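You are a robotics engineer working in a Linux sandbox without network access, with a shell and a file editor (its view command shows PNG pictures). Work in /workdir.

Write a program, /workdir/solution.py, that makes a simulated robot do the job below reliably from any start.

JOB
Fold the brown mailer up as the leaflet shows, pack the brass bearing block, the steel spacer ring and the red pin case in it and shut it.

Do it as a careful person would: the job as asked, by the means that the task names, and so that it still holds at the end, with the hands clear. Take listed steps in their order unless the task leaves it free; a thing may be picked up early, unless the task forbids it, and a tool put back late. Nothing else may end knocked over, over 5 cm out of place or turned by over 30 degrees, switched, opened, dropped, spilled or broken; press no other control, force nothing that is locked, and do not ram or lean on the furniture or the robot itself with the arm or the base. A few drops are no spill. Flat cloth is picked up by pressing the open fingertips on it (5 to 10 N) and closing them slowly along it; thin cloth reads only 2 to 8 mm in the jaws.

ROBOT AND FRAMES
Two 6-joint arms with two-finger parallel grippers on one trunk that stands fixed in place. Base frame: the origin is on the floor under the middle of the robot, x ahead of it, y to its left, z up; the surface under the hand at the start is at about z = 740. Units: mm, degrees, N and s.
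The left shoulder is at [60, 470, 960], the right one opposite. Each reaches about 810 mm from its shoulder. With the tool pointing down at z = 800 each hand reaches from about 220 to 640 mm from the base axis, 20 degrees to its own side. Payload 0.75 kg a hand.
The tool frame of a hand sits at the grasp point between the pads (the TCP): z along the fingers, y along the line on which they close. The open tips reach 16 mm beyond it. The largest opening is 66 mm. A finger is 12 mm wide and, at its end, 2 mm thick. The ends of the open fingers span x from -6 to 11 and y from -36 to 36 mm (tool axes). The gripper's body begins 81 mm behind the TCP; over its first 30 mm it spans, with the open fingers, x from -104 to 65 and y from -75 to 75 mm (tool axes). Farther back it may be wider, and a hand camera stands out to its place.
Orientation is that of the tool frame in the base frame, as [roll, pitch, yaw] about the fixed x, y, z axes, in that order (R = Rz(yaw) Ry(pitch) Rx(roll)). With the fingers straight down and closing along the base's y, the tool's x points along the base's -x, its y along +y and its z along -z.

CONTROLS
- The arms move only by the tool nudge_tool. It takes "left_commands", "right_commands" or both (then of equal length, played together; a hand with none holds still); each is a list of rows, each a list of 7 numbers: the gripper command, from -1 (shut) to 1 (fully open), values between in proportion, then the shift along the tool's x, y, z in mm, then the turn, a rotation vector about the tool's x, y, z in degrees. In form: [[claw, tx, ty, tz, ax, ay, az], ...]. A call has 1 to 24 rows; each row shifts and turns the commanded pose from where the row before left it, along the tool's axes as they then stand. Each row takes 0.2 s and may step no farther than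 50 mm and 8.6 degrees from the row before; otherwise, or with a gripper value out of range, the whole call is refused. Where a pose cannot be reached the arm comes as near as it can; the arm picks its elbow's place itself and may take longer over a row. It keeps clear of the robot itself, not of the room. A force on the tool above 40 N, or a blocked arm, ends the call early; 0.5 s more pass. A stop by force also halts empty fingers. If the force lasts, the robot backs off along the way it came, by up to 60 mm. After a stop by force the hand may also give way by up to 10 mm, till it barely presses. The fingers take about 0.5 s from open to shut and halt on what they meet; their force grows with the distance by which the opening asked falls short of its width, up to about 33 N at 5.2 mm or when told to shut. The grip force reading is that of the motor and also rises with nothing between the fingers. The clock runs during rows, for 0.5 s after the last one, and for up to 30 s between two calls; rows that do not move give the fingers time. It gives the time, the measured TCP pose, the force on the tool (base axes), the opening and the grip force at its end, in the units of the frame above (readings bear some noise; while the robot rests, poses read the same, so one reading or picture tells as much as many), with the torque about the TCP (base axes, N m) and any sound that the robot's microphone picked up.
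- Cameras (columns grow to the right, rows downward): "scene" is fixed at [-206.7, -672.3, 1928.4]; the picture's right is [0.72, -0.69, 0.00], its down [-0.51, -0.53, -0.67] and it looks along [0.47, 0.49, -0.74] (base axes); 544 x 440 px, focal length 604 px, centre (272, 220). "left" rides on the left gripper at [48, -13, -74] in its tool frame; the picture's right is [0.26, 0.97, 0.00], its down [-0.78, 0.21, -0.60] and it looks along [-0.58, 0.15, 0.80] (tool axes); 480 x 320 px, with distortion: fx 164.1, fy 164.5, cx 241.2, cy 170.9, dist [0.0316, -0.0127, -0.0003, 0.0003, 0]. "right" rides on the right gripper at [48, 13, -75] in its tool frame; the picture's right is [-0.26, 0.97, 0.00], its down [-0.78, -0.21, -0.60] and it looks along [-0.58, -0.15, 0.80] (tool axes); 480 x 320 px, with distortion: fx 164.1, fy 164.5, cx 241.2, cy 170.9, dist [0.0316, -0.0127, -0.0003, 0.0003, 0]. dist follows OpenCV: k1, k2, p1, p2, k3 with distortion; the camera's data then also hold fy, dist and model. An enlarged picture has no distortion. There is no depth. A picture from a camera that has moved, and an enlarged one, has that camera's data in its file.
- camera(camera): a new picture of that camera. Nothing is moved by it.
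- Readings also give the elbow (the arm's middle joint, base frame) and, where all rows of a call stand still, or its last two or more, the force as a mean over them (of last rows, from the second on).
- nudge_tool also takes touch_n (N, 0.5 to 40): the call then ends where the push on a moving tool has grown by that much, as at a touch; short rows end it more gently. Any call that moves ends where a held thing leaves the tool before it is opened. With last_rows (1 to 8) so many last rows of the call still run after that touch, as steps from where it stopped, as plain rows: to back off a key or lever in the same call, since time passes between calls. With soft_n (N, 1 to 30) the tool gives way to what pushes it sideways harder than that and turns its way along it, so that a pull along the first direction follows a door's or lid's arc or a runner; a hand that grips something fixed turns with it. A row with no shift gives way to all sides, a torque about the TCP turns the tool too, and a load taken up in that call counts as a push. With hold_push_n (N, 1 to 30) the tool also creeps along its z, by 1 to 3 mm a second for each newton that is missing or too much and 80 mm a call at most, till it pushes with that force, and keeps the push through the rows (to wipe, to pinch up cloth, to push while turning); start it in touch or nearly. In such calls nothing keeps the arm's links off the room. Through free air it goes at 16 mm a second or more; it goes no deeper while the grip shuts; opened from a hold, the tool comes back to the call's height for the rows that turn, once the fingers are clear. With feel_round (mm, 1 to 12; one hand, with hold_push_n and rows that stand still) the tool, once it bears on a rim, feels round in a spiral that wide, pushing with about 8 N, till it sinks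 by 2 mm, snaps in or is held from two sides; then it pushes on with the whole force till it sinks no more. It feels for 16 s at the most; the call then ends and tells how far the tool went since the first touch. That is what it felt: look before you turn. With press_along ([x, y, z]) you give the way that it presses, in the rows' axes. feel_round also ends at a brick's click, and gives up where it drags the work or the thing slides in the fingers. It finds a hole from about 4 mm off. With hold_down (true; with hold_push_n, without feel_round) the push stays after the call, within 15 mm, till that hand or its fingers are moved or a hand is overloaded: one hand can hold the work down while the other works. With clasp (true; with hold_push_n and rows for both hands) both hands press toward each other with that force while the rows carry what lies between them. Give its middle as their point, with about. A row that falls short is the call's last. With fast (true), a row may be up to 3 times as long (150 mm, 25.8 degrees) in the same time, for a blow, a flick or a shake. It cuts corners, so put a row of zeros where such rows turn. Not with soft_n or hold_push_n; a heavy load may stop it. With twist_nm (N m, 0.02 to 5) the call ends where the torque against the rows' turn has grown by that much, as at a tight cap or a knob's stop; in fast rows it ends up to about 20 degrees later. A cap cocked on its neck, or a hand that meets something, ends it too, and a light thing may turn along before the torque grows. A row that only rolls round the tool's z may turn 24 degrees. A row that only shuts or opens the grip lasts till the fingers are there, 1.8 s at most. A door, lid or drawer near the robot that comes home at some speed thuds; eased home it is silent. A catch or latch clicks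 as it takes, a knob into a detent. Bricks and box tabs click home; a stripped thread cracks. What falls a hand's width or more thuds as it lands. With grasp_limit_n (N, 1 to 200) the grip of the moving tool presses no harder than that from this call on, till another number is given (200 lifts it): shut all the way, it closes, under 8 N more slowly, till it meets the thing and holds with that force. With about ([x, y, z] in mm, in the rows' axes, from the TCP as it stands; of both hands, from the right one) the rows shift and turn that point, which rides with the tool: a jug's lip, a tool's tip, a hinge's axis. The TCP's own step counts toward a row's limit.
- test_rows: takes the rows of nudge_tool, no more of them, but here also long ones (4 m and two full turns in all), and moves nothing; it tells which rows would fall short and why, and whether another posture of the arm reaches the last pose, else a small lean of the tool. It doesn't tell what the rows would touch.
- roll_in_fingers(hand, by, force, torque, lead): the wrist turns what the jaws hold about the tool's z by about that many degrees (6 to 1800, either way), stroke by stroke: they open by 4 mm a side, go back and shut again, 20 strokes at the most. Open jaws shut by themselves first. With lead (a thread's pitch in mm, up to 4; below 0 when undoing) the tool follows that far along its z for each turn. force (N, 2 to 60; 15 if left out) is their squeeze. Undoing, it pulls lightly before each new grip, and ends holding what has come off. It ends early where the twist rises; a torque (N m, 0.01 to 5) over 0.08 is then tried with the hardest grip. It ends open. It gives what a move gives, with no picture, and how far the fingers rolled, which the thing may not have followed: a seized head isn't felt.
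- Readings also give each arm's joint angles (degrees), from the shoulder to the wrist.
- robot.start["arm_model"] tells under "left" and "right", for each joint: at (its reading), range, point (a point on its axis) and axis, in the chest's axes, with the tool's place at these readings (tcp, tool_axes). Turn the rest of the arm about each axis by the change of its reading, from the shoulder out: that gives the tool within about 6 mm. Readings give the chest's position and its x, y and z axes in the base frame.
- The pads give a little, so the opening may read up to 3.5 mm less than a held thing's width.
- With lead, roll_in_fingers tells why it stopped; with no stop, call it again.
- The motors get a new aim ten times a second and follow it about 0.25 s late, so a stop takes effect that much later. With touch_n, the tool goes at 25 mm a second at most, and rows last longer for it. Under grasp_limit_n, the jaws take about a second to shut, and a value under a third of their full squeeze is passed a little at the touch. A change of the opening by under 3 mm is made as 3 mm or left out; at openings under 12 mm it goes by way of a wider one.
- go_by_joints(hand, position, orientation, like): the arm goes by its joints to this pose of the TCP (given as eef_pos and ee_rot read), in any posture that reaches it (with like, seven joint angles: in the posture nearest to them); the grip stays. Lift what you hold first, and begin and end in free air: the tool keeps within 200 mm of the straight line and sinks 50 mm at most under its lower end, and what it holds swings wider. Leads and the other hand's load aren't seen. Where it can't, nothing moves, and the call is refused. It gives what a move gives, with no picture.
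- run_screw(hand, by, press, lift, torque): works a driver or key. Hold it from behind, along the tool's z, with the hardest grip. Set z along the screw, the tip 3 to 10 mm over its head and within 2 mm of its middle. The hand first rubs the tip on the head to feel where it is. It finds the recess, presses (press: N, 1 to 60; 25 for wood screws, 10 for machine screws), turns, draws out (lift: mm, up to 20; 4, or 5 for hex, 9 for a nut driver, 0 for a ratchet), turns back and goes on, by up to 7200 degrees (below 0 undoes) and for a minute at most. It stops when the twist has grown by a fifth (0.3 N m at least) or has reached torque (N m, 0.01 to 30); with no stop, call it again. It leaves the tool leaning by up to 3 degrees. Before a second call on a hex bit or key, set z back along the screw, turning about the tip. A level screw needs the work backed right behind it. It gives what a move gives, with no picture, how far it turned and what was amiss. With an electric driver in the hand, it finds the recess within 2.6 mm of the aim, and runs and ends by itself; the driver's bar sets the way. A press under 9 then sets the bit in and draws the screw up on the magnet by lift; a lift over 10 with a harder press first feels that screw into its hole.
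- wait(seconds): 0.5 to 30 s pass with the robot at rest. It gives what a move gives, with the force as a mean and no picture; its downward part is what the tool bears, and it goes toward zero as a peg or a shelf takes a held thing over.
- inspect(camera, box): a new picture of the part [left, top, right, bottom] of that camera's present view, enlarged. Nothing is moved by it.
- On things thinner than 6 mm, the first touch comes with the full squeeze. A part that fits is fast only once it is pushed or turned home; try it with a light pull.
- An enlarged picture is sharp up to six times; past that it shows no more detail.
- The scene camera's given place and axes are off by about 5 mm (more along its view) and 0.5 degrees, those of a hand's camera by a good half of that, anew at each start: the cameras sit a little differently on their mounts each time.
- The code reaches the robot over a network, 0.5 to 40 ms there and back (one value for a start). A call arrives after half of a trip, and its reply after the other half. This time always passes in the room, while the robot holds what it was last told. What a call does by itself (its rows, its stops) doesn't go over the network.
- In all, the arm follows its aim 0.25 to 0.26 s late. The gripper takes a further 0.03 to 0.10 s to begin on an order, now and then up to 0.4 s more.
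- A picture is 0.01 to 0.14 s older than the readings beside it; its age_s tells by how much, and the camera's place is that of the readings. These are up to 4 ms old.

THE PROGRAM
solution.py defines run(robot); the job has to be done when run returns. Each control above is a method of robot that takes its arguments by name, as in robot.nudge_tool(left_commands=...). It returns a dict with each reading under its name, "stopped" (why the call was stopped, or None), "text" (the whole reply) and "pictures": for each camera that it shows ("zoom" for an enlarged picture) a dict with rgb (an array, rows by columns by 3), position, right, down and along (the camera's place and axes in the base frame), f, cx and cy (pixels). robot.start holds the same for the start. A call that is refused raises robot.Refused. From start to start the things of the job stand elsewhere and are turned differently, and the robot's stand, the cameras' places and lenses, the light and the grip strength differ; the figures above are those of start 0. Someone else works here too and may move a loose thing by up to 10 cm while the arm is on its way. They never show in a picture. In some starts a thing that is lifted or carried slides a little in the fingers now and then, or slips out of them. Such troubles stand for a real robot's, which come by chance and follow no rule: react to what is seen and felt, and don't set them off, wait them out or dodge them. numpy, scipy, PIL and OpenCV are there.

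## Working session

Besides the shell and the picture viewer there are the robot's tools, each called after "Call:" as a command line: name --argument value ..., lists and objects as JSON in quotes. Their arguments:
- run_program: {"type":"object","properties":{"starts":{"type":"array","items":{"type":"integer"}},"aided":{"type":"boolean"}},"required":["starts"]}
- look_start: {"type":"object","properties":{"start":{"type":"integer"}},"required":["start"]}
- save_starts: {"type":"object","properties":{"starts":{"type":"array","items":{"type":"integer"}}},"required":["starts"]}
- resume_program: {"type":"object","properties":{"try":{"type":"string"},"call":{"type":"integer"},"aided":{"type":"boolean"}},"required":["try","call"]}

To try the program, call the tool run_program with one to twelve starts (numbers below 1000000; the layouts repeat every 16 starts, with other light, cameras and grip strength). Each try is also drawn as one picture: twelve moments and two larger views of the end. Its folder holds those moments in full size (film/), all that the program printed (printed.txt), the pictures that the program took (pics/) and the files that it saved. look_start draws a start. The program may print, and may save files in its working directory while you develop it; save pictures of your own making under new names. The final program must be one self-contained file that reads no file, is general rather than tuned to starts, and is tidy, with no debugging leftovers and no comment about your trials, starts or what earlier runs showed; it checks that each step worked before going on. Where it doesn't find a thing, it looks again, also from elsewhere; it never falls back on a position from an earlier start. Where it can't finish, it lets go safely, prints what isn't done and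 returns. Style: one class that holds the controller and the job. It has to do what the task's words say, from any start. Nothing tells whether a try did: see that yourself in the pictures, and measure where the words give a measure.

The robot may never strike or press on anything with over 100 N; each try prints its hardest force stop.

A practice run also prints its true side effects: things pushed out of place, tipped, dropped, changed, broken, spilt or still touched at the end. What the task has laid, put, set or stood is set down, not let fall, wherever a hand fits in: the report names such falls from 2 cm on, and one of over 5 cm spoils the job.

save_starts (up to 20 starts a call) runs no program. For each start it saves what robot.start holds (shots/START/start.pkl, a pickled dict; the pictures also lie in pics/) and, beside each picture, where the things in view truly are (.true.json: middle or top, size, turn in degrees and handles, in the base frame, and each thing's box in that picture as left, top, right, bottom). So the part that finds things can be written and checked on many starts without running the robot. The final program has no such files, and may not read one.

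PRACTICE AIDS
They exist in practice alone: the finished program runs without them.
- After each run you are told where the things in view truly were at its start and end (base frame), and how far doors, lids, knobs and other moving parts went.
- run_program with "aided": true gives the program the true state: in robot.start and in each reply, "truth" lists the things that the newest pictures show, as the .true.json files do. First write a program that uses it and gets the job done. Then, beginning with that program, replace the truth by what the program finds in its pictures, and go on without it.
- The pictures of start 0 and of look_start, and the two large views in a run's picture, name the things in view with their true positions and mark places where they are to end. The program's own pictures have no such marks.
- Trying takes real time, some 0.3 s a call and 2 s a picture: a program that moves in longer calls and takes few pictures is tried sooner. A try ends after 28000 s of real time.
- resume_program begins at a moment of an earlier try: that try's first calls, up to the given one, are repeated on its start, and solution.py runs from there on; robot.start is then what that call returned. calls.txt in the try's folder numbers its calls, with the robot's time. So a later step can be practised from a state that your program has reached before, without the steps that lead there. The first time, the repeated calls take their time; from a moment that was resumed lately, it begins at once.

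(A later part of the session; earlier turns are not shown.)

View /workdir/pics/f.png

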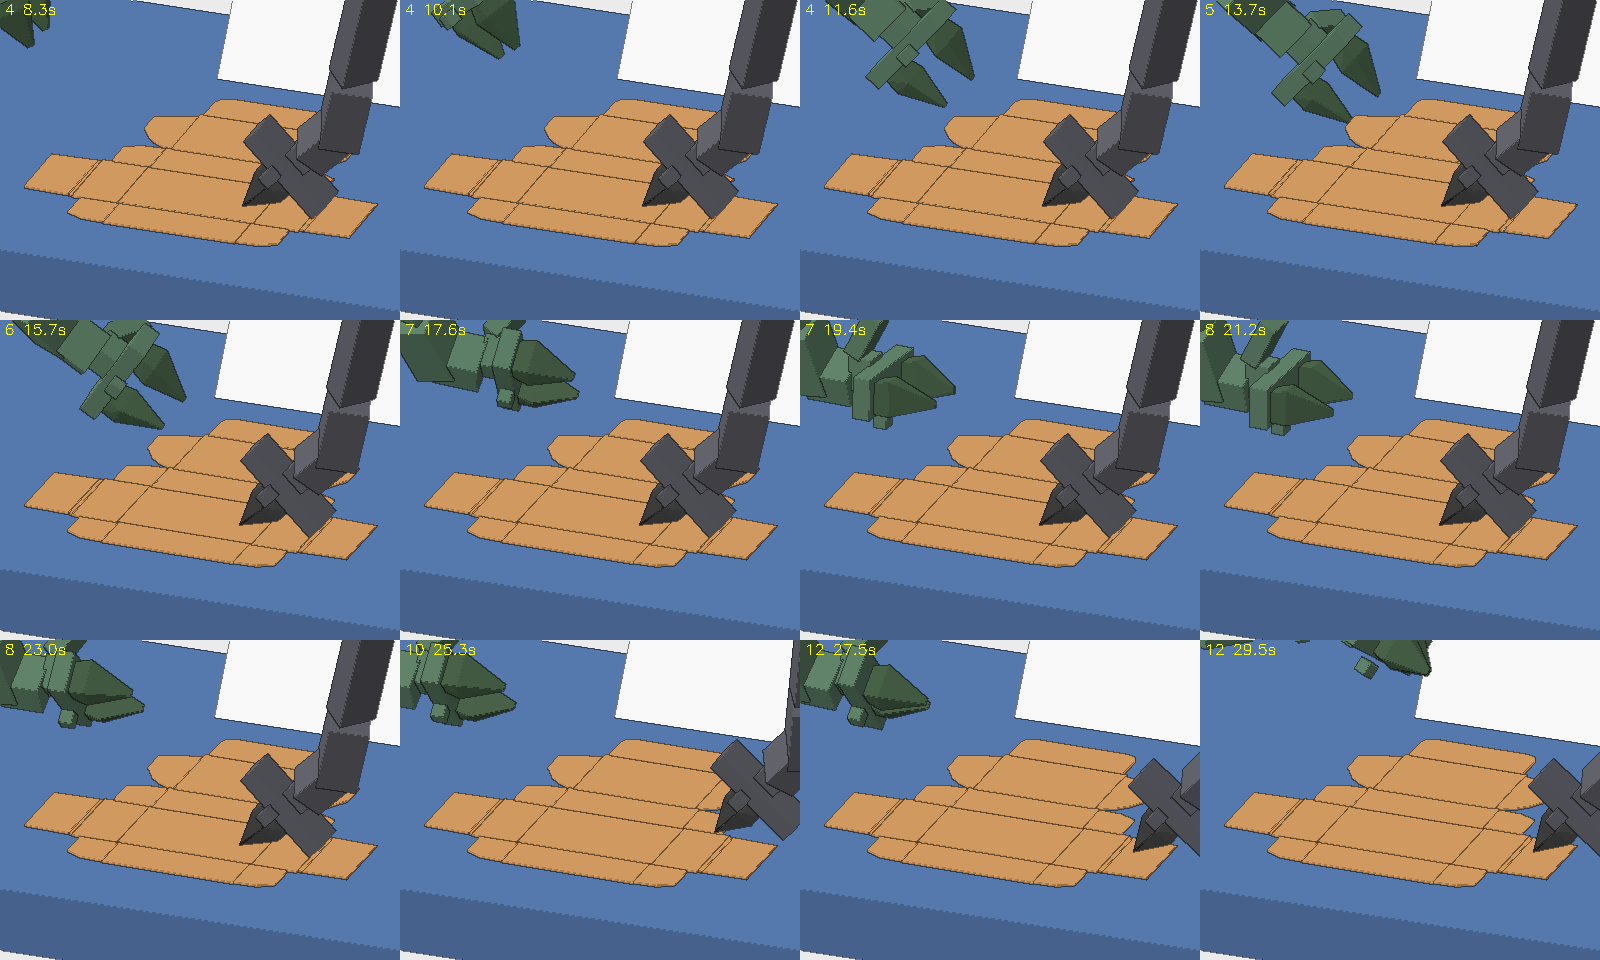

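```bash
cd /workdir && ls && wc -l src/* dev/* *.py
```

```text
an1.py
an2.pkl
an2.py
an3.py
an4.py
an5.py
an6.py
an7.py
an8.py
build.py
cmd92.py
dev
geo.py
kin.py
last.sh
pics
rect.py
rs.py
runs
sheet.py
shots
sim.py
solution.py
src
start0
t.py
t_cal.py
   143 src/a_head.py
   155 src/b_arm.py
   229 src/c_see.py
   122 src/d_job.py
    68 src/wrap.py
   121 dev/base.py
    19 dev/e1.py
    12 dev/e2.py
     7 dev/x1.py
     2 dev/x2.py
     3 dev/x3.py
    22 an1.py
    64 an2.py
    33 an3.py
    22 an4.py
    36 an5.py
    19 an6.py
    10 an7.py
    12 an8.py
    12 build.py
     4 cmd92.py
    22 geo.py
    27 kin.py
    29 rect.py
     8 rs.py
     9 sheet.py
   204 sim.py
   674 solution.py
    20 t.py
    22 t_cal.py
  2130 total
```

```bash
cd /workdir && cat src/a_head.py src/b_arm.py
```

```text
"""Fold a roll-end mailer, pack three parts in it and shut it, with two soft arms."""
import cv2
import numpy as np
from scipy.ndimage import map_coordinates
from scipy.optimize import least_squares
from scipy.spatial.transform import Rotation

TABLE = 740.0
CARD = 2.9
HANDS = ("left", "right")
SIDE = {"left": 1, "right": -1}
OTHER = {"left": "right", "right": "left"}
X, Y, Z = np.eye(3)

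# Arm. Poses are those of the middle of the shut fingertips, which lies at TIP in the tool frame.
TIP = np.array([2.5, 0.0, 16.0])
JOINTS = [0, 1, 3, 4, 5, 6]
SAG = np.array([0, 0.16, 0.21, 0.58, 0.41, 0.3]) / 100  # degrees per mm of the hand's lever
ELBOW_SAG = 0.19 / 100
FRICTION = np.array([0.29, 0.37, 0.25, 0.25, 0.2, 0.38])  # degrees
LOAD_FRICTION = np.array([0, 0.37, 0.51, 0.17, 0, 0])  # share of the sag
# Outline (x, |y|) of the open fingertips for the finger far from and near to the hand's camera.
FINGER_ENDS = ([(-9.0, 37.7), (-2.7, 33.3), (7.6, 33.3), (5.7, 41.5)],
               [(-9.0, 35.5), (-2.5, 33.2), (7.8, 33.7), (5.0, 41.5)])


def make_panels():
    """The blank in the mailer's frame (x to the lid, y to the left): parent, hinge point, axis, outline."""
    def strip(x0, x1, y0, y1):
        return [(x0, y0), (x1, y0), (x1, y1), (x0, y1)]

    ear = [(69.5, 105), (69.5, 164), (73, 167.3), (122, 167.3), (135, 142), (137, 105)]
    wing = [(142, 97.3), (144, 112), (152, 127), (168, 144), (196, 161), (240, 161), (262, 97.3)]
    tuck = [(268.8, 92.5), (318, 92.5), (331, 87), (336, 74)]
    panels = {"floor": (None, None, None, strip(-66.5, 66.5, -108.3, 108.3)),
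              "front": ("floor", -66.5 * X, Y, strip(-139.8, -66.5, -105.5, 105.5)),
              "back": ("floor", 66.5 * X, -Y, strip(66.5, 139.8, -105.5, 105.5)),
              "lid": ("back", 139.8 * X, -Y, strip(139.8, 268.8, -97.5, 97.5)),
              "tuck": ("lid", 268.8 * X, -Y, tuck + [(x, -y) for x, y in tuck[::-1]])}
    for hand, s in SIDE.items():
        for name, parent, hinge, outline in (
                ("front ear", "front", 104.8, [(-x, y) for x, y in ear]),
                ("back ear", "back", 104.8, ear),
                ("wing", "lid", 97.3, wing),
                ("outer", "floor", 108.3, strip(-68, 68, 108.3, 181.3)),
                ("top", hand + " outer", 181.3, strip(-64, 64, 181.3, 188.1)),
                ("inner", hand + " top", 188.1, [(-64, 188.1), (64, 188.1), (61, 260), (-61, 260)])):
            panels[f"{hand} {name}"] = (parent, s * hinge * Y, s * X, [(x, s * y) for x, y in outline])
    return panels


PANELS = make_panels()
HINGES = list(PANELS)[1:]


def sin(degrees):
    return np.sin(np.radians(degrees))


def cos(degrees):
    return np.cos(np.radians(degrees))


def unit(v):
    return np.asarray(v, float) / np.linalg.norm(v, axis=-1, keepdims=True)


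def frame(rotation=np.eye(3), origin=(0, 0, 0)):
    pose = np.eye(4)
    pose[:3, :3], pose[:3, 3] = rotation, origin
    return pose


def rotation(vector):
    """Matrix of a rotation vector in degrees."""
    return cv2.Rodrigues(np.radians(np.asarray(vector, float)))[0]


def rotation_vector(matrix):
    return Rotation.from_matrix(matrix[:3, :3]).as_rotvec(degrees=True)


def turn(axis, degrees, point=np.zeros(3)):
    """The motion that turns about an axis through a point."""
    matrix = rotation(np.multiply(axis, degrees))
    return frame(matrix, point - matrix @ point)


def nudge(six):
    return frame(rotation(six[3:]), six[:3])


def carry(pose, points):
    return np.asarray(points, float) @ pose[:3, :3].T + pose[:3, 3]


def blend(a, b, share):
    return frame(a[:3, :3] @ rotation(share * rotation_vector(a[:3, :3].T @ b[:3, :3])),
                 a[:3, 3] + share * (b[:3, 3] - a[:3, 3]))


def along_outline(corners, spacing, closed=True):
    """Points spread along a polygon in the plane z = 0, and its direction at each."""
    corners = np.c_[np.array(corners, float), np.zeros(len(corners))]
    points, ways = [], []
    for a, b in list(zip(corners, np.roll(corners, -1, 0)))[:None if closed else -1]:
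        count = max(1, round(np.linalg.norm(b - a) / spacing))
        points += [a + (b - a) * k / count for k in range(count)]
        ways += [unit(b - a)] * count
    return np.array(points), np.array(ways)


class Trouble(Exception):
    """A step did not work."""


class Packer:
    def __init__(self, robot):
        self.robot = robot
        self.now = robot.start
        chest = frame(np.array(self.now["chest axes"]).T, self.now["chest position"])
        self.arm = {}
        for hand in HANDS:
            model = self.now["arm_model"][hand]
            tool = frame(Rotation.from_matrix(np.array(model["tool_axes"]).T).as_matrix(), model["tcp"])
            self.arm[hand] = {"zero": np.array(model["at"])[JOINTS], "range": np.array(model["range"])[JOINTS],
                              "points": carry(chest, np.array(model["point"])[JOINTS]), "tool": chest @ tool,
                              "axes": unit(np.array(model["axis"])[JOINTS]) @ chest[:3, :3].T}
        self.offset = {hand: np.zeros(6) for hand in HANDS}  # true less read joint angles
        self.tip = {hand: TIP.copy() for hand in HANDS}
        self.mount = {camera: np.zeros(6) for camera in HANDS + ("scene",)}  # errors of the cameras' places
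        self.overview = robot.start["pictures"]["scene"]
        self.cast = {}  # the table's hue in each camera
        self.grip = {hand: self.now[hand + "_grip_width"] for hand in HANDS}
        self.goal, self.aim, self.sent, self.play, self.trim = {}, {}, {}, {}, {}
        for hand in HANDS:
            self.accept(hand)
        self.shape = dict.fromkeys(["x", "y", "yaw"] + HINGES, 0.0)
        rims = [along_outline(panel[3], 6) for panel in PANELS.values()]
        self.rim = np.vstack([points for points, _ in rims])
        self.rim_way = np.vstack([ways for _, ways in rims])
        self.rim_panel = np.concatenate([np.full(len(points), k) for k, (points, _) in enumerate(rims)])

    # ------------------------------------------------------------------ arms

    def chain(self, hand, angles):
        """The tool's frame and the joints' axes and points at these joint angles."""
        arm, pose, axes, points = self.arm[hand], np.eye(4), [], []
        for axis, point, angle in zip(arm["axes"], arm["points"], angles - arm["zero"]):
            axes.append(pose[:3, :3] @ axis)
            points.append(carry(pose, point))
            pose = pose @ turn(axis, angle, point)
        return pose @ arm["tool"], np.array(axes), np.array(points)

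    def solve(self, hand, pose, angles):
        """True joint angles near the given ones that put the fingertips at a pose, and the miss in mm."""
        for _ in range(40):
            tool, axes, points = self.chain(hand, angles)
            tip = carry(tool, self.tip[hand])
            miss = np.r_[pose[:3, 3] - tip, 3 * rotation_vector(pose[:3, :3] @ tool[:3, :3].T)]
            if np.linalg.norm(miss) < 0.05:
                break
            slopes = np.r_[np.radians(np.cross(axes, tip - points)).T, 3 * axes.T]
            step = np.linalg.solve(slopes.T @ slopes + 0.01 * np.eye(6), slopes.T @ miss)
            angles = np.clip(angles + step * min(1, 15 / np.abs(step).max()), *self.arm[hand]["range"].T)
        return angles, np.linalg.norm(miss)

    def read_angles(self, hand):
        return np.array(self.now[hand + "_joint angles"])[JOINTS]

    def where(self, hand):
        """The fingertips' measured pose."""
        return self.chain(hand, self.read_angles(hand) + self.offset[hand])[0] @ frame(origin=self.tip[hand])

    def accept(self, hand):
        """Take the pose where the hand has come to rest as its command."""
        self.goal[hand] = self.read_angles(hand) + self.offset[hand]
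        self.aim[hand] = self.where(hand)
        self.sent[hand] = self.chain(hand, self.read_angles(hand))[0]
        self.play[hand], self.trim[hand] = np.zeros(6), np.zeros(6)

    def command(self, hand, angles):
        """Joint angles to ask for, so that the arm reaches these in spite of its sag and friction."""
        step = angles - self.goal[hand]
        self.goal[hand] = angles
        self.play[hand] = np.clip(self.play[hand] + step / 0.25, -1, 1)
        self.trim[hand] *= np.exp(-np.abs(step) / 12)
        tool, axes, points = self.chain(hand, angles)
        sag = SAG * (axes * np.cross(Z, carry(tool, -110 * Z) - points)).sum(1)
        sag[1] += ELBOW_SAG * axes[1] @ np.cross(Z, points[2] - points[1])
        drag = (FRICTION + LOAD_FRICTION * np.abs(sag)) * self.play[hand]
        return angles - self.offset[hand] - sag + drag + self.trim[hand]

    def call(self, control, **arguments):
        reply = getattr(self.robot, control)(**arguments)
        if "left_eef_pos" in reply:
            self.now = reply
        return reply

    def swing(self, hand, pose):
        """Go through free air by the joints, to the posture with the least twisted wrist."""
        heading = np.degrees(np.arctan2(abs(pose[1, 3] - self.arm[hand]["points"][0, 1]), pose[0, 3]))
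        found = [self.solve(hand, pose, np.array([heading, 20, 100, twist, 55, roll]))
                 for twist in (0, 70) for roll in (-100, 0, 100)]
        found = [angles for angles, miss in found if miss < 1]
        if not found:
            raise Trouble(f"the {hand} arm does not reach {pose[:3, 3].round()}")
        angles = min(found, key=lambda q: abs(q[3]) + 0.3 * abs(q[5]) + 500 * (q[4] < 0))
        asked = self.command(hand, angles)
        self.aim[hand], self.sent[hand] = pose, self.chain(hand, asked)[0]
        reply = self.call("go_by_joints", hand=hand, position=self.sent[hand][:3, 3].tolist(),
                          orientation=Rotation.from_matrix(self.sent[hand][:3, :3]).as_euler("xyz", True).tolist(),
                          like=np.insert(asked, 2, 0).tolist())
        if reply["stopped"]:
            self.accept(hand)
            raise Trouble(f"the {hand} arm was stopped: {reply['stopped']}")

    def move(self, paths, grips=None, mm=32, degrees=6.5, rest=0, **options):
        """Lead the fingertips straight through poses, given by hand, at so many mm and degrees a row.

        grips gives openings in mm by hand, and rest a number of still rows at the end.
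        """
        self.grip.update(grips or {})
        paths = {hand: [] for hand in grips or {}} | {hand: np.reshape(path, (-1, 4, 4)) for hand, path in paths.items()}
        legs = max(1, *map(len, paths.values()))
        steps = []
        for leg in range(legs):
            ends = {hand: (self.aim[hand], path[leg] if leg < len(path) else self.aim[hand])
                    for hand, path in paths.items()}
            count = int(1 + max(max(np.linalg.norm((b - a)[:3, 3]) / mm,
                                    np.linalg.norm(rotation_vector(a[:3, :3].T @ b[:3, :3])) / degrees)
                                for a, b in ends.values()) - 1e-6)
            for k in range(max(count, 1)):
                steps.append({hand: blend(a, b, (k + 1) / max(count, 1)) for hand, (a, b) in ends.items()})
            self.aim.update(steps[-1])
        rows = {hand: [] for hand in paths}
        for step in steps + steps[-1:] * rest:
            targets = {}
            for hand, pose in step.items():
                angles, miss = self.solve(hand, pose, self.goal[hand])
                self.note_miss(hand, miss)
                targets[hand] = self.chain(hand, self.command(hand, angles))[0]
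            shifts = [np.linalg.inv(self.sent[hand]) @ targets[hand] for hand in step]
            parts = 1 + int(max(max(np.linalg.norm(s[:3, 3]) / 49, np.linalg.norm(rotation_vector(s)) / 8.5) for s in shifts))
            for hand, target in targets.items():
                for part in range(parts, 0, -1):
                    pose = blend(self.sent[hand], target, 1 / part)
                    shift = np.linalg.inv(self.sent[hand]) @ pose
                    self.sent[hand] = pose
                    claw = float(np.clip(self.grip[hand] / 33 - 1, -1, 1))
                    rows[hand].append([claw, *shift[:3, 3].tolist(), *rotation_vector(shift).tolist()])
        for first in range(0, len(rows[hand]), 24):
            reply = self.call("nudge_tool", **{h + "_commands": rows[h][first:first + 24] for h in rows}, **options)
            stop = reply["stopped"] or next((reply[key] for key in reply if "out of reach" in key), None)
            if stop:
                for hand in rows:
                    self.accept(hand)
                raise Trouble(f"a move was stopped: {stop}")

    def note_miss(self, hand, miss):
        pass

    def settle(self, *hands, within=1.0):
        """In free air, work off what the hands still lag behind their aims."""
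        for _ in range(3):
            late = [h for h in hands if np.linalg.norm((self.where(h) - self.aim[h])[:3, 3]) > within]
            if not late:
                return
            for hand in late:
                lag = self.goal[hand] - self.offset[hand] - self.read_angles(hand)
                lag[np.abs(lag) < 0.07] = 0
                self.trim[hand] += np.where(lag * self.play[hand] > 0, np.clip(lag, -1.5, 1.5), 0.4 * lag)
                self.play[hand] = np.where(lag != 0, np.sign(lag), self.play[hand])
            self.move({hand: self.aim[hand] for hand in late})

    def shifted(self, hand, way):
        """The hand's aim, shifted along the mailer's axes."""
        return frame(origin=self.box[:3, :3] @ np.asarray(way, float)) @ self.aim[hand]

    def pose(self, point, back, x=None, y=None, at=(0, 0, 0), within=None):
        """A fingertip pose in the mailer's frame, or within another.

        back runs from the fingertips to the wrist, x or y is near that axis of the tool,
        and at is the place on the hand (tool axes) that comes to lie at the point.
        """
        z = -unit(back)
        y = unit(np.cross(z, x) if y is None else np.cross(np.cross(z, y), z))
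        matrix = np.c_[np.cross(y, z), y, z]
        return (self.box if within is None else within) @ frame(matrix, point - matrix @ np.asarray(at, float))

    @property
    def box(self):
        return self.base_of(self.shape)

    @staticmethod
    def base_of(shape):
        return frame(rotation(shape["yaw"] * Z), (shape["x"], shape["y"], TABLE))
```

```bash
cd /workdir && cat src/c_see.py
```

```text
    # ---------------------------------------------------------------- vision

    def view(self, camera, zoom_on=None, half=300):
        """Take a picture, free of distortion; of the scene, enlarged round a point if one is given."""
        if zoom_on is None:
            shot = self.call("camera", camera=camera)["pictures"][camera]
        else:
            whole = self.overview
            ray = np.asarray(zoom_on) - whole["position"]
            scale = whole["f"] / (ray @ whole["along"])
            middle = np.array([whole["cx"] + scale * ray @ whole["right"], whole["cy"] + scale * ray @ whole["down"]])
            size = np.array(whole["rgb"].shape[1::-1], float)
            span = size / 2 * min(1, 2 * half * scale / size[1])
            middle = np.clip(middle, span, size - span)
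            shot = self.call("inspect", camera=camera, box=[*(middle - span), *(middle + span)])["pictures"]["zoom"]
        return self.develop(camera, shot)

    def develop(self, camera, shot):
        """Work out a picture's warmth (0 on the table, 1 on the card) and which pixels show which."""
        lens = np.array([[shot["f"], 0, shot["cx"] - 0.5], [0, shot.get("fy") or shot["f"], shot["cy"] - 0.5], [0, 0, 1]])
        rgb = np.asarray(shot["rgb"], np.uint8)
        if shot.get("dist") is not None:
            rgb = cv2.undistort(rgb, lens, np.array(shot["dist"], float))
        light = np.log(cv2.GaussianBlur(rgb.astype(np.float32), (0, 0), 0.7) + 6)
        hue, lit = light[..., 0] - light[..., 2], light.max(2) > np.log(40)
        bluish = hue[lit & (hue < self.cast.get(camera, -0.3) + 0.17)]
        if bluish.size > 0.05 * hue.size or camera not in self.cast:
            self.cast[camera] = float(np.median(bluish)) if bluish.size else -0.35
        warmth = (hue - self.cast[camera]) / 0.8
        card = lit & (warmth > 0.77) & (warmth < 1.45)
        table = lit & (warmth < 0.22)
        return {"camera": camera, "lens": lens, "light": light, "warmth": warmth, "card": card, "table": table,
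                "vote": card.astype(np.float32) - table,
                "given": frame(np.array([shot["right"], shot["down"], shot["along"]]).T, shot["position"]),
                "angles": self.read_angles(camera) if camera in HANDS else None}

    def eye(self, view, offset=None, mount=None):
        """The true place of a picture's camera."""
        camera = view["camera"]
        pose = view["given"] @ nudge(self.mount[camera] if mount is None else mount)
        if camera in HANDS:
            true = view["angles"] + (self.offset[camera] if offset is None else offset)
            pose = self.chain(camera, true)[0] @ np.linalg.inv(self.chain(camera, view["angles"])[0]) @ pose
        return pose

    @staticmethod
    def project(view, eye, points):
        """Pixels and depths of points."""
        local = (points - eye[:3, 3]) @ eye[:3, :3] @ view["lens"].T
        return local[..., :2] / np.maximum(local[..., 2:], 1), local[..., 2]

    def panel_frames(self, shape):
        frames = {"floor": self.base_of(shape) @ frame(origin=CARD / 2 * Z)}
        for name in HINGES:
            parent, point, axis, _ = PANELS[name]
            frames[name] = frames[parent] @ turn(axis, shape[name], point)
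        return frames

    def edges(self, shape):
        """The rims of both faces of all panels, and the rims' directions, in the base frame."""
        frames = np.array(list(self.panel_frames(shape).values()))[self.rim_panel, :3]
        middle = np.einsum("nij,nj->ni", frames[..., :3], self.rim) + frames[..., 3]
        face = frames[..., 2] * (CARD / 2 - 0.2)
        return np.stack([middle + face, middle - face]), np.einsum("nij,nj->ni", frames[..., :3], self.rim_way)

    def silhouette(self, view, eye, rims):
        pixels, depth = self.project(view, eye, rims)
        mask = np.zeros(view["vote"].shape, np.uint8)
        pixels = np.round(pixels * 8).astype(np.int32)
        for k in range(len(PANELS)):
            seen = pixels[(depth > 20) & (self.rim_panel == k)]
            if len(seen) > 2:
                cv2.fillConvexPoly(mask, cv2.convexHull(seen), 1, cv2.LINE_8, 3)
        return mask

    def overlap(self, views, eyes, shape):
        """How well the mailer's silhouettes cover the card's colour and spare the table's."""
        rims = self.edges(shape)[0]
        return sum(float(view["vote"].ravel() @ self.silhouette(view, eye, rims).ravel()) for view, eye in zip(views, eyes))

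    @staticmethod
    def climb(score, x, steps, rounds=4):
        """Raise a score by steps along each coordinate, halving them from round to round."""
        x, best = np.array(x, float), score(x)
        for level in range(rounds):
            for _ in range(8):
                before = best
                for k in np.flatnonzero(steps):
                    for sign in (1, -1):
                        trial = x.copy()
                        trial[k] += sign * steps[k] / 2 ** level
                        value = score(trial)
                        if value > best:
                            x, best = trial, value
                            break
                if best == before:
                    break
        return x

    @staticmethod
    def find_steps(image, pixels, normals, width, inner, outer):
        """Where the image falls, from over inner to under outer, along normals near the pixels."""
        taps = np.arange(-width - 3, width + 3.01, 0.5)
        spots = pixels[:, None] + normals[:, None] * taps[:, None]
        values = map_coordinates(image, [spots[..., 1], spots[..., 0]], order=1, cval=np.nan)
        fall = np.nan_to_num(values[:, 4:-8] - values[:, 8:-4])
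        fall *= (values[:, :-12] > inner) & (values[:, 12:] < outer)
        peak, rows = np.clip(fall.argmax(1), 1, fall.shape[1] - 2), np.arange(len(pixels))
        a, b, c = fall[rows, peak - 1], fall[rows, peak], fall[rows, peak + 1]
        shift = taps[6 + peak] + np.clip(0.25 * (a - c) / np.minimum(a - 2 * b + c, -1e-6), -0.3, 0.3) * (a * c > 0)
        return (b > 0.2) & (b >= np.maximum(a, c)), pixels + normals * shift[:, None]

    def match(self, view, eye, shape, width):
        """Pair points of the mailer's silhouette with the card's edges in a picture."""
        rims, ways = self.edges(shape)
        mask = self.silhouette(view, eye, rims)
        pixels, depth = self.project(view, eye, rims)
        tangent = self.project(view, eye, rims[0] + ways)[0] - pixels[0]
        normals = unit(tangent[:, ::-1] * (1, -1) + 1e-9)
        inside = [map_coordinates(mask, (pixels.mean(0) + reach * normals).T[::-1], order=0, cval=2)
                  for sign in (1, -1) for reach in [sign * (2 + np.abs(((pixels[0] - pixels[1]) * normals).sum(1, keepdims=True)) / 2)]]
        index = np.flatnonzero((inside[0] + inside[1] == 1) & (depth.min(0) > 30))
        normals = normals[index] * np.where(inside[0][index], -1, 1)[:, None]
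        face = (((pixels[1] - pixels[0])[index] * normals).sum(1) > 0).astype(int)
        found, spots = self.find_steps(view["warmth"], pixels[face, index], normals, width, 0.72, 0.3)
        return face[found], index[found], spots[found], normals[found]

    def refine(self, views, build, x, mean, spread, widths):
        """Fit the numbers x, from which build makes the cameras' places and the mailer's shape, to the edges.

        Gives the numbers, their standard deviations and the count of edge points that fit.
        """
        for width in widths:
            eyes, shape = build(x)
            pairs = [self.match(view, eye, shape, width) for view, eye in zip(views, eyes)]

            def misses(x):
                eyes, shape = build(x)
                rims = self.edges(shape)[0]
                return np.concatenate([((self.project(view, eye, rims[face, index])[0] - spots) * normals).sum(1)
                                       for view, eye, (face, index, spots, normals) in zip(views, eyes, pairs)])

            for _ in range(3):
                miss = misses(x)
                slopes = np.array([misses(x + step) - miss for step in np.eye(len(x)) * 0.02]).T / 0.02
                weight = 0.5 / (1 + (miss / (width / 3.5)) ** 2) ** 2
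                normal = slopes.T * weight @ slopes + np.diag(spread ** -2.0)
                x = x - np.linalg.solve(normal, slopes.T @ (weight * miss) + (x - mean) / spread ** 2)
        return x, np.sqrt(np.diag(np.linalg.inv(normal))), int((np.abs(miss) < 1).sum())

    def search_blank(self, view):
        """Where the flat blank lies in a picture of the whole table."""
        cell, reach = 4, 360
        grid = np.stack(np.meshgrid(np.arange(-300, 1200, cell), np.arange(-900, 900, cell), indexing="ij"), -1)
        pixels = self.project(view, self.eye(view), np.dstack([grid, np.full(grid.shape[:2], TABLE)]))[0]
        plan = cv2.remap(view["vote"], pixels.astype(np.float32), None, cv2.INTER_LINEAR)
        best = (0, None)
        for yaw in range(-180, 180, 4):
            stencil = np.zeros((2 * reach // cell,) * 2, np.uint8)
            for *_, outline in PANELS.values():
                corners = (np.array(outline) @ rotation(yaw * Z)[:2, :2].T + reach) / cell
                cv2.fillConvexPoly(stencil, np.round(corners[:, ::-1] * 8).astype(np.int32), 1, cv2.LINE_8, 3)
            _, score, _, (j, i) = cv2.minMaxLoc(cv2.matchTemplate(plan, stencil.astype(np.float32), cv2.TM_CCORR))
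            if score > max(best[0], 0.4 * stencil.sum()):
                best = (score, dict(zip(("x", "y", "yaw"), [*(grid[i, j] + float(reach)), float(yaw)])))
        return best[1]

    def fit_mailer(self, views, **spreads):
        """Update the mailer's place and the named hinges from pictures; gives their standard deviations."""
        spreads = {"x": 12, "y": 12, "yaw": 4} | spreads
        names, eyes = list(spreads), [self.eye(view) for view in views]
        mean, spread = np.array([self.shape[name] for name in names], float), np.array(list(spreads.values()), float)

        def build(x):
            return eyes, self.shape | dict(zip(names, x))

        x = self.climb(lambda x: self.overlap(views, *build(x)) - 8 * (((x - mean) / spread) ** 2).sum(),
                       mean, np.where(spread > 3, spread, 0), 3)
        x, doubt, count = self.refine(views, build, x, mean, spread, (7, 4, 2.5))
        if count < 40:
            raise Trouble("the mailer is not to be seen")
        self.shape.update(zip(names, x.tolist()))
        return dict(zip(names, doubt))

    def calibrate(self, views):
        """Find the joints' offsets and the cameras' errors from pictures of the flat blank."""
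        def build(x, views=views):
            offset, mount = dict(zip(HANDS, x[3:15].reshape(2, 6))), dict(zip(self.mount, x[15:].reshape(3, 6)))
            return ([self.eye(view, offset.get(view["camera"]), mount[view["camera"]]) for view in views],
                    self.shape | dict(zip(("x", "y", "yaw"), x)))

        spread = np.array([50, 50, 10] + [1, 0.5, 0.5, 2.5, 2, 4] * 2 + [4, 4, 4, 0.4, 0.4, 0.4] * 2 + [5, 5, 9, 0.5, 0.5, 0.5])
        mean = np.r_[self.shape["x"], self.shape["y"], self.shape["yaw"], np.zeros(30)]
        x = mean
        for k, hand in enumerate(HANDS):
            own, steps = [view for view in views if view["camera"] == hand], np.zeros(33)
            steps[3 + 6 * k:9 + 6 * k], steps[15 + 6 * k:18 + 6 * k] = (1, 0, 0.5, 3, 2, 4), 5
            x = self.climb(lambda x: self.overlap(own, *build(x, own)) - 50 * (((x - mean) / spread) ** 2).sum(), x, steps, 2)
        x, _, count = self.refine(views, build, x, mean, spread, (14, 9, 5, 3, 2))
        if count < 60 * len(views):
            raise Trouble("the blank's outline does not fit the pictures")
        self.offset, self.mount = dict(zip(HANDS, x[3:15].reshape(2, 6))), dict(zip(self.mount, x[15:].reshape(3, 6)))
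        self.shape.update(zip(("x", "y", "yaw"), x.tolist()))
        for hand in HANDS:
            self.tip[hand] = TIP + self.find_fingertips([view for view in views if view["camera"] == hand])
            self.goal[hand] = self.read_angles(hand) + self.offset[hand]
            self.aim[hand] = self.where(hand)

    def find_fingertips(self, views):
        """How far the open fingertips lie off their nominal place, as their hand's camera sees them."""
        view, hand = views[0], views[0]["camera"]
        dark = -np.max([view["light"].max(2) for view in views], 0)
        eye = np.linalg.inv(self.chain(hand, view["angles"] + self.offset[hand])[0]) @ self.eye(view)
        points, outward = [], []
        for sign, outline in zip((SIDE[hand], -SIDE[hand]), FINGER_ENDS):
            rim, ways = along_outline(outline, 1, closed=False)
            points.append(rim * (1, sign, 1) + TIP[2] * Z)
            outward.append(np.cross(ways, Z) * (1, sign, 1))
        points, outward, shift = np.vstack(points), np.vstack(outward), self.mount[hand][:3] @ eye[:3, :3].T / 2
        for width in (12, 7, 4, 2):
            pixels = self.project(view, eye, points + shift)[0]
            tangent = self.project(view, eye, points + shift + np.cross(Z, outward))[0] - pixels
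            normals = unit(tangent[:, ::-1] * (1, -1))
            normals *= np.sign((normals * (self.project(view, eye, points + shift + outward)[0] - pixels)).sum(1))[:, None]
            found, spots = self.find_steps(dark, pixels, normals, width, -np.log(60), -np.log(60))
            shift = least_squares(lambda s: np.r_[((self.project(view, eye, points + s)[0] - spots) * normals).sum(1)[found], s / 2],
                                  shift, loss="soft_l1", f_scale=0.5).x
        return shift
```

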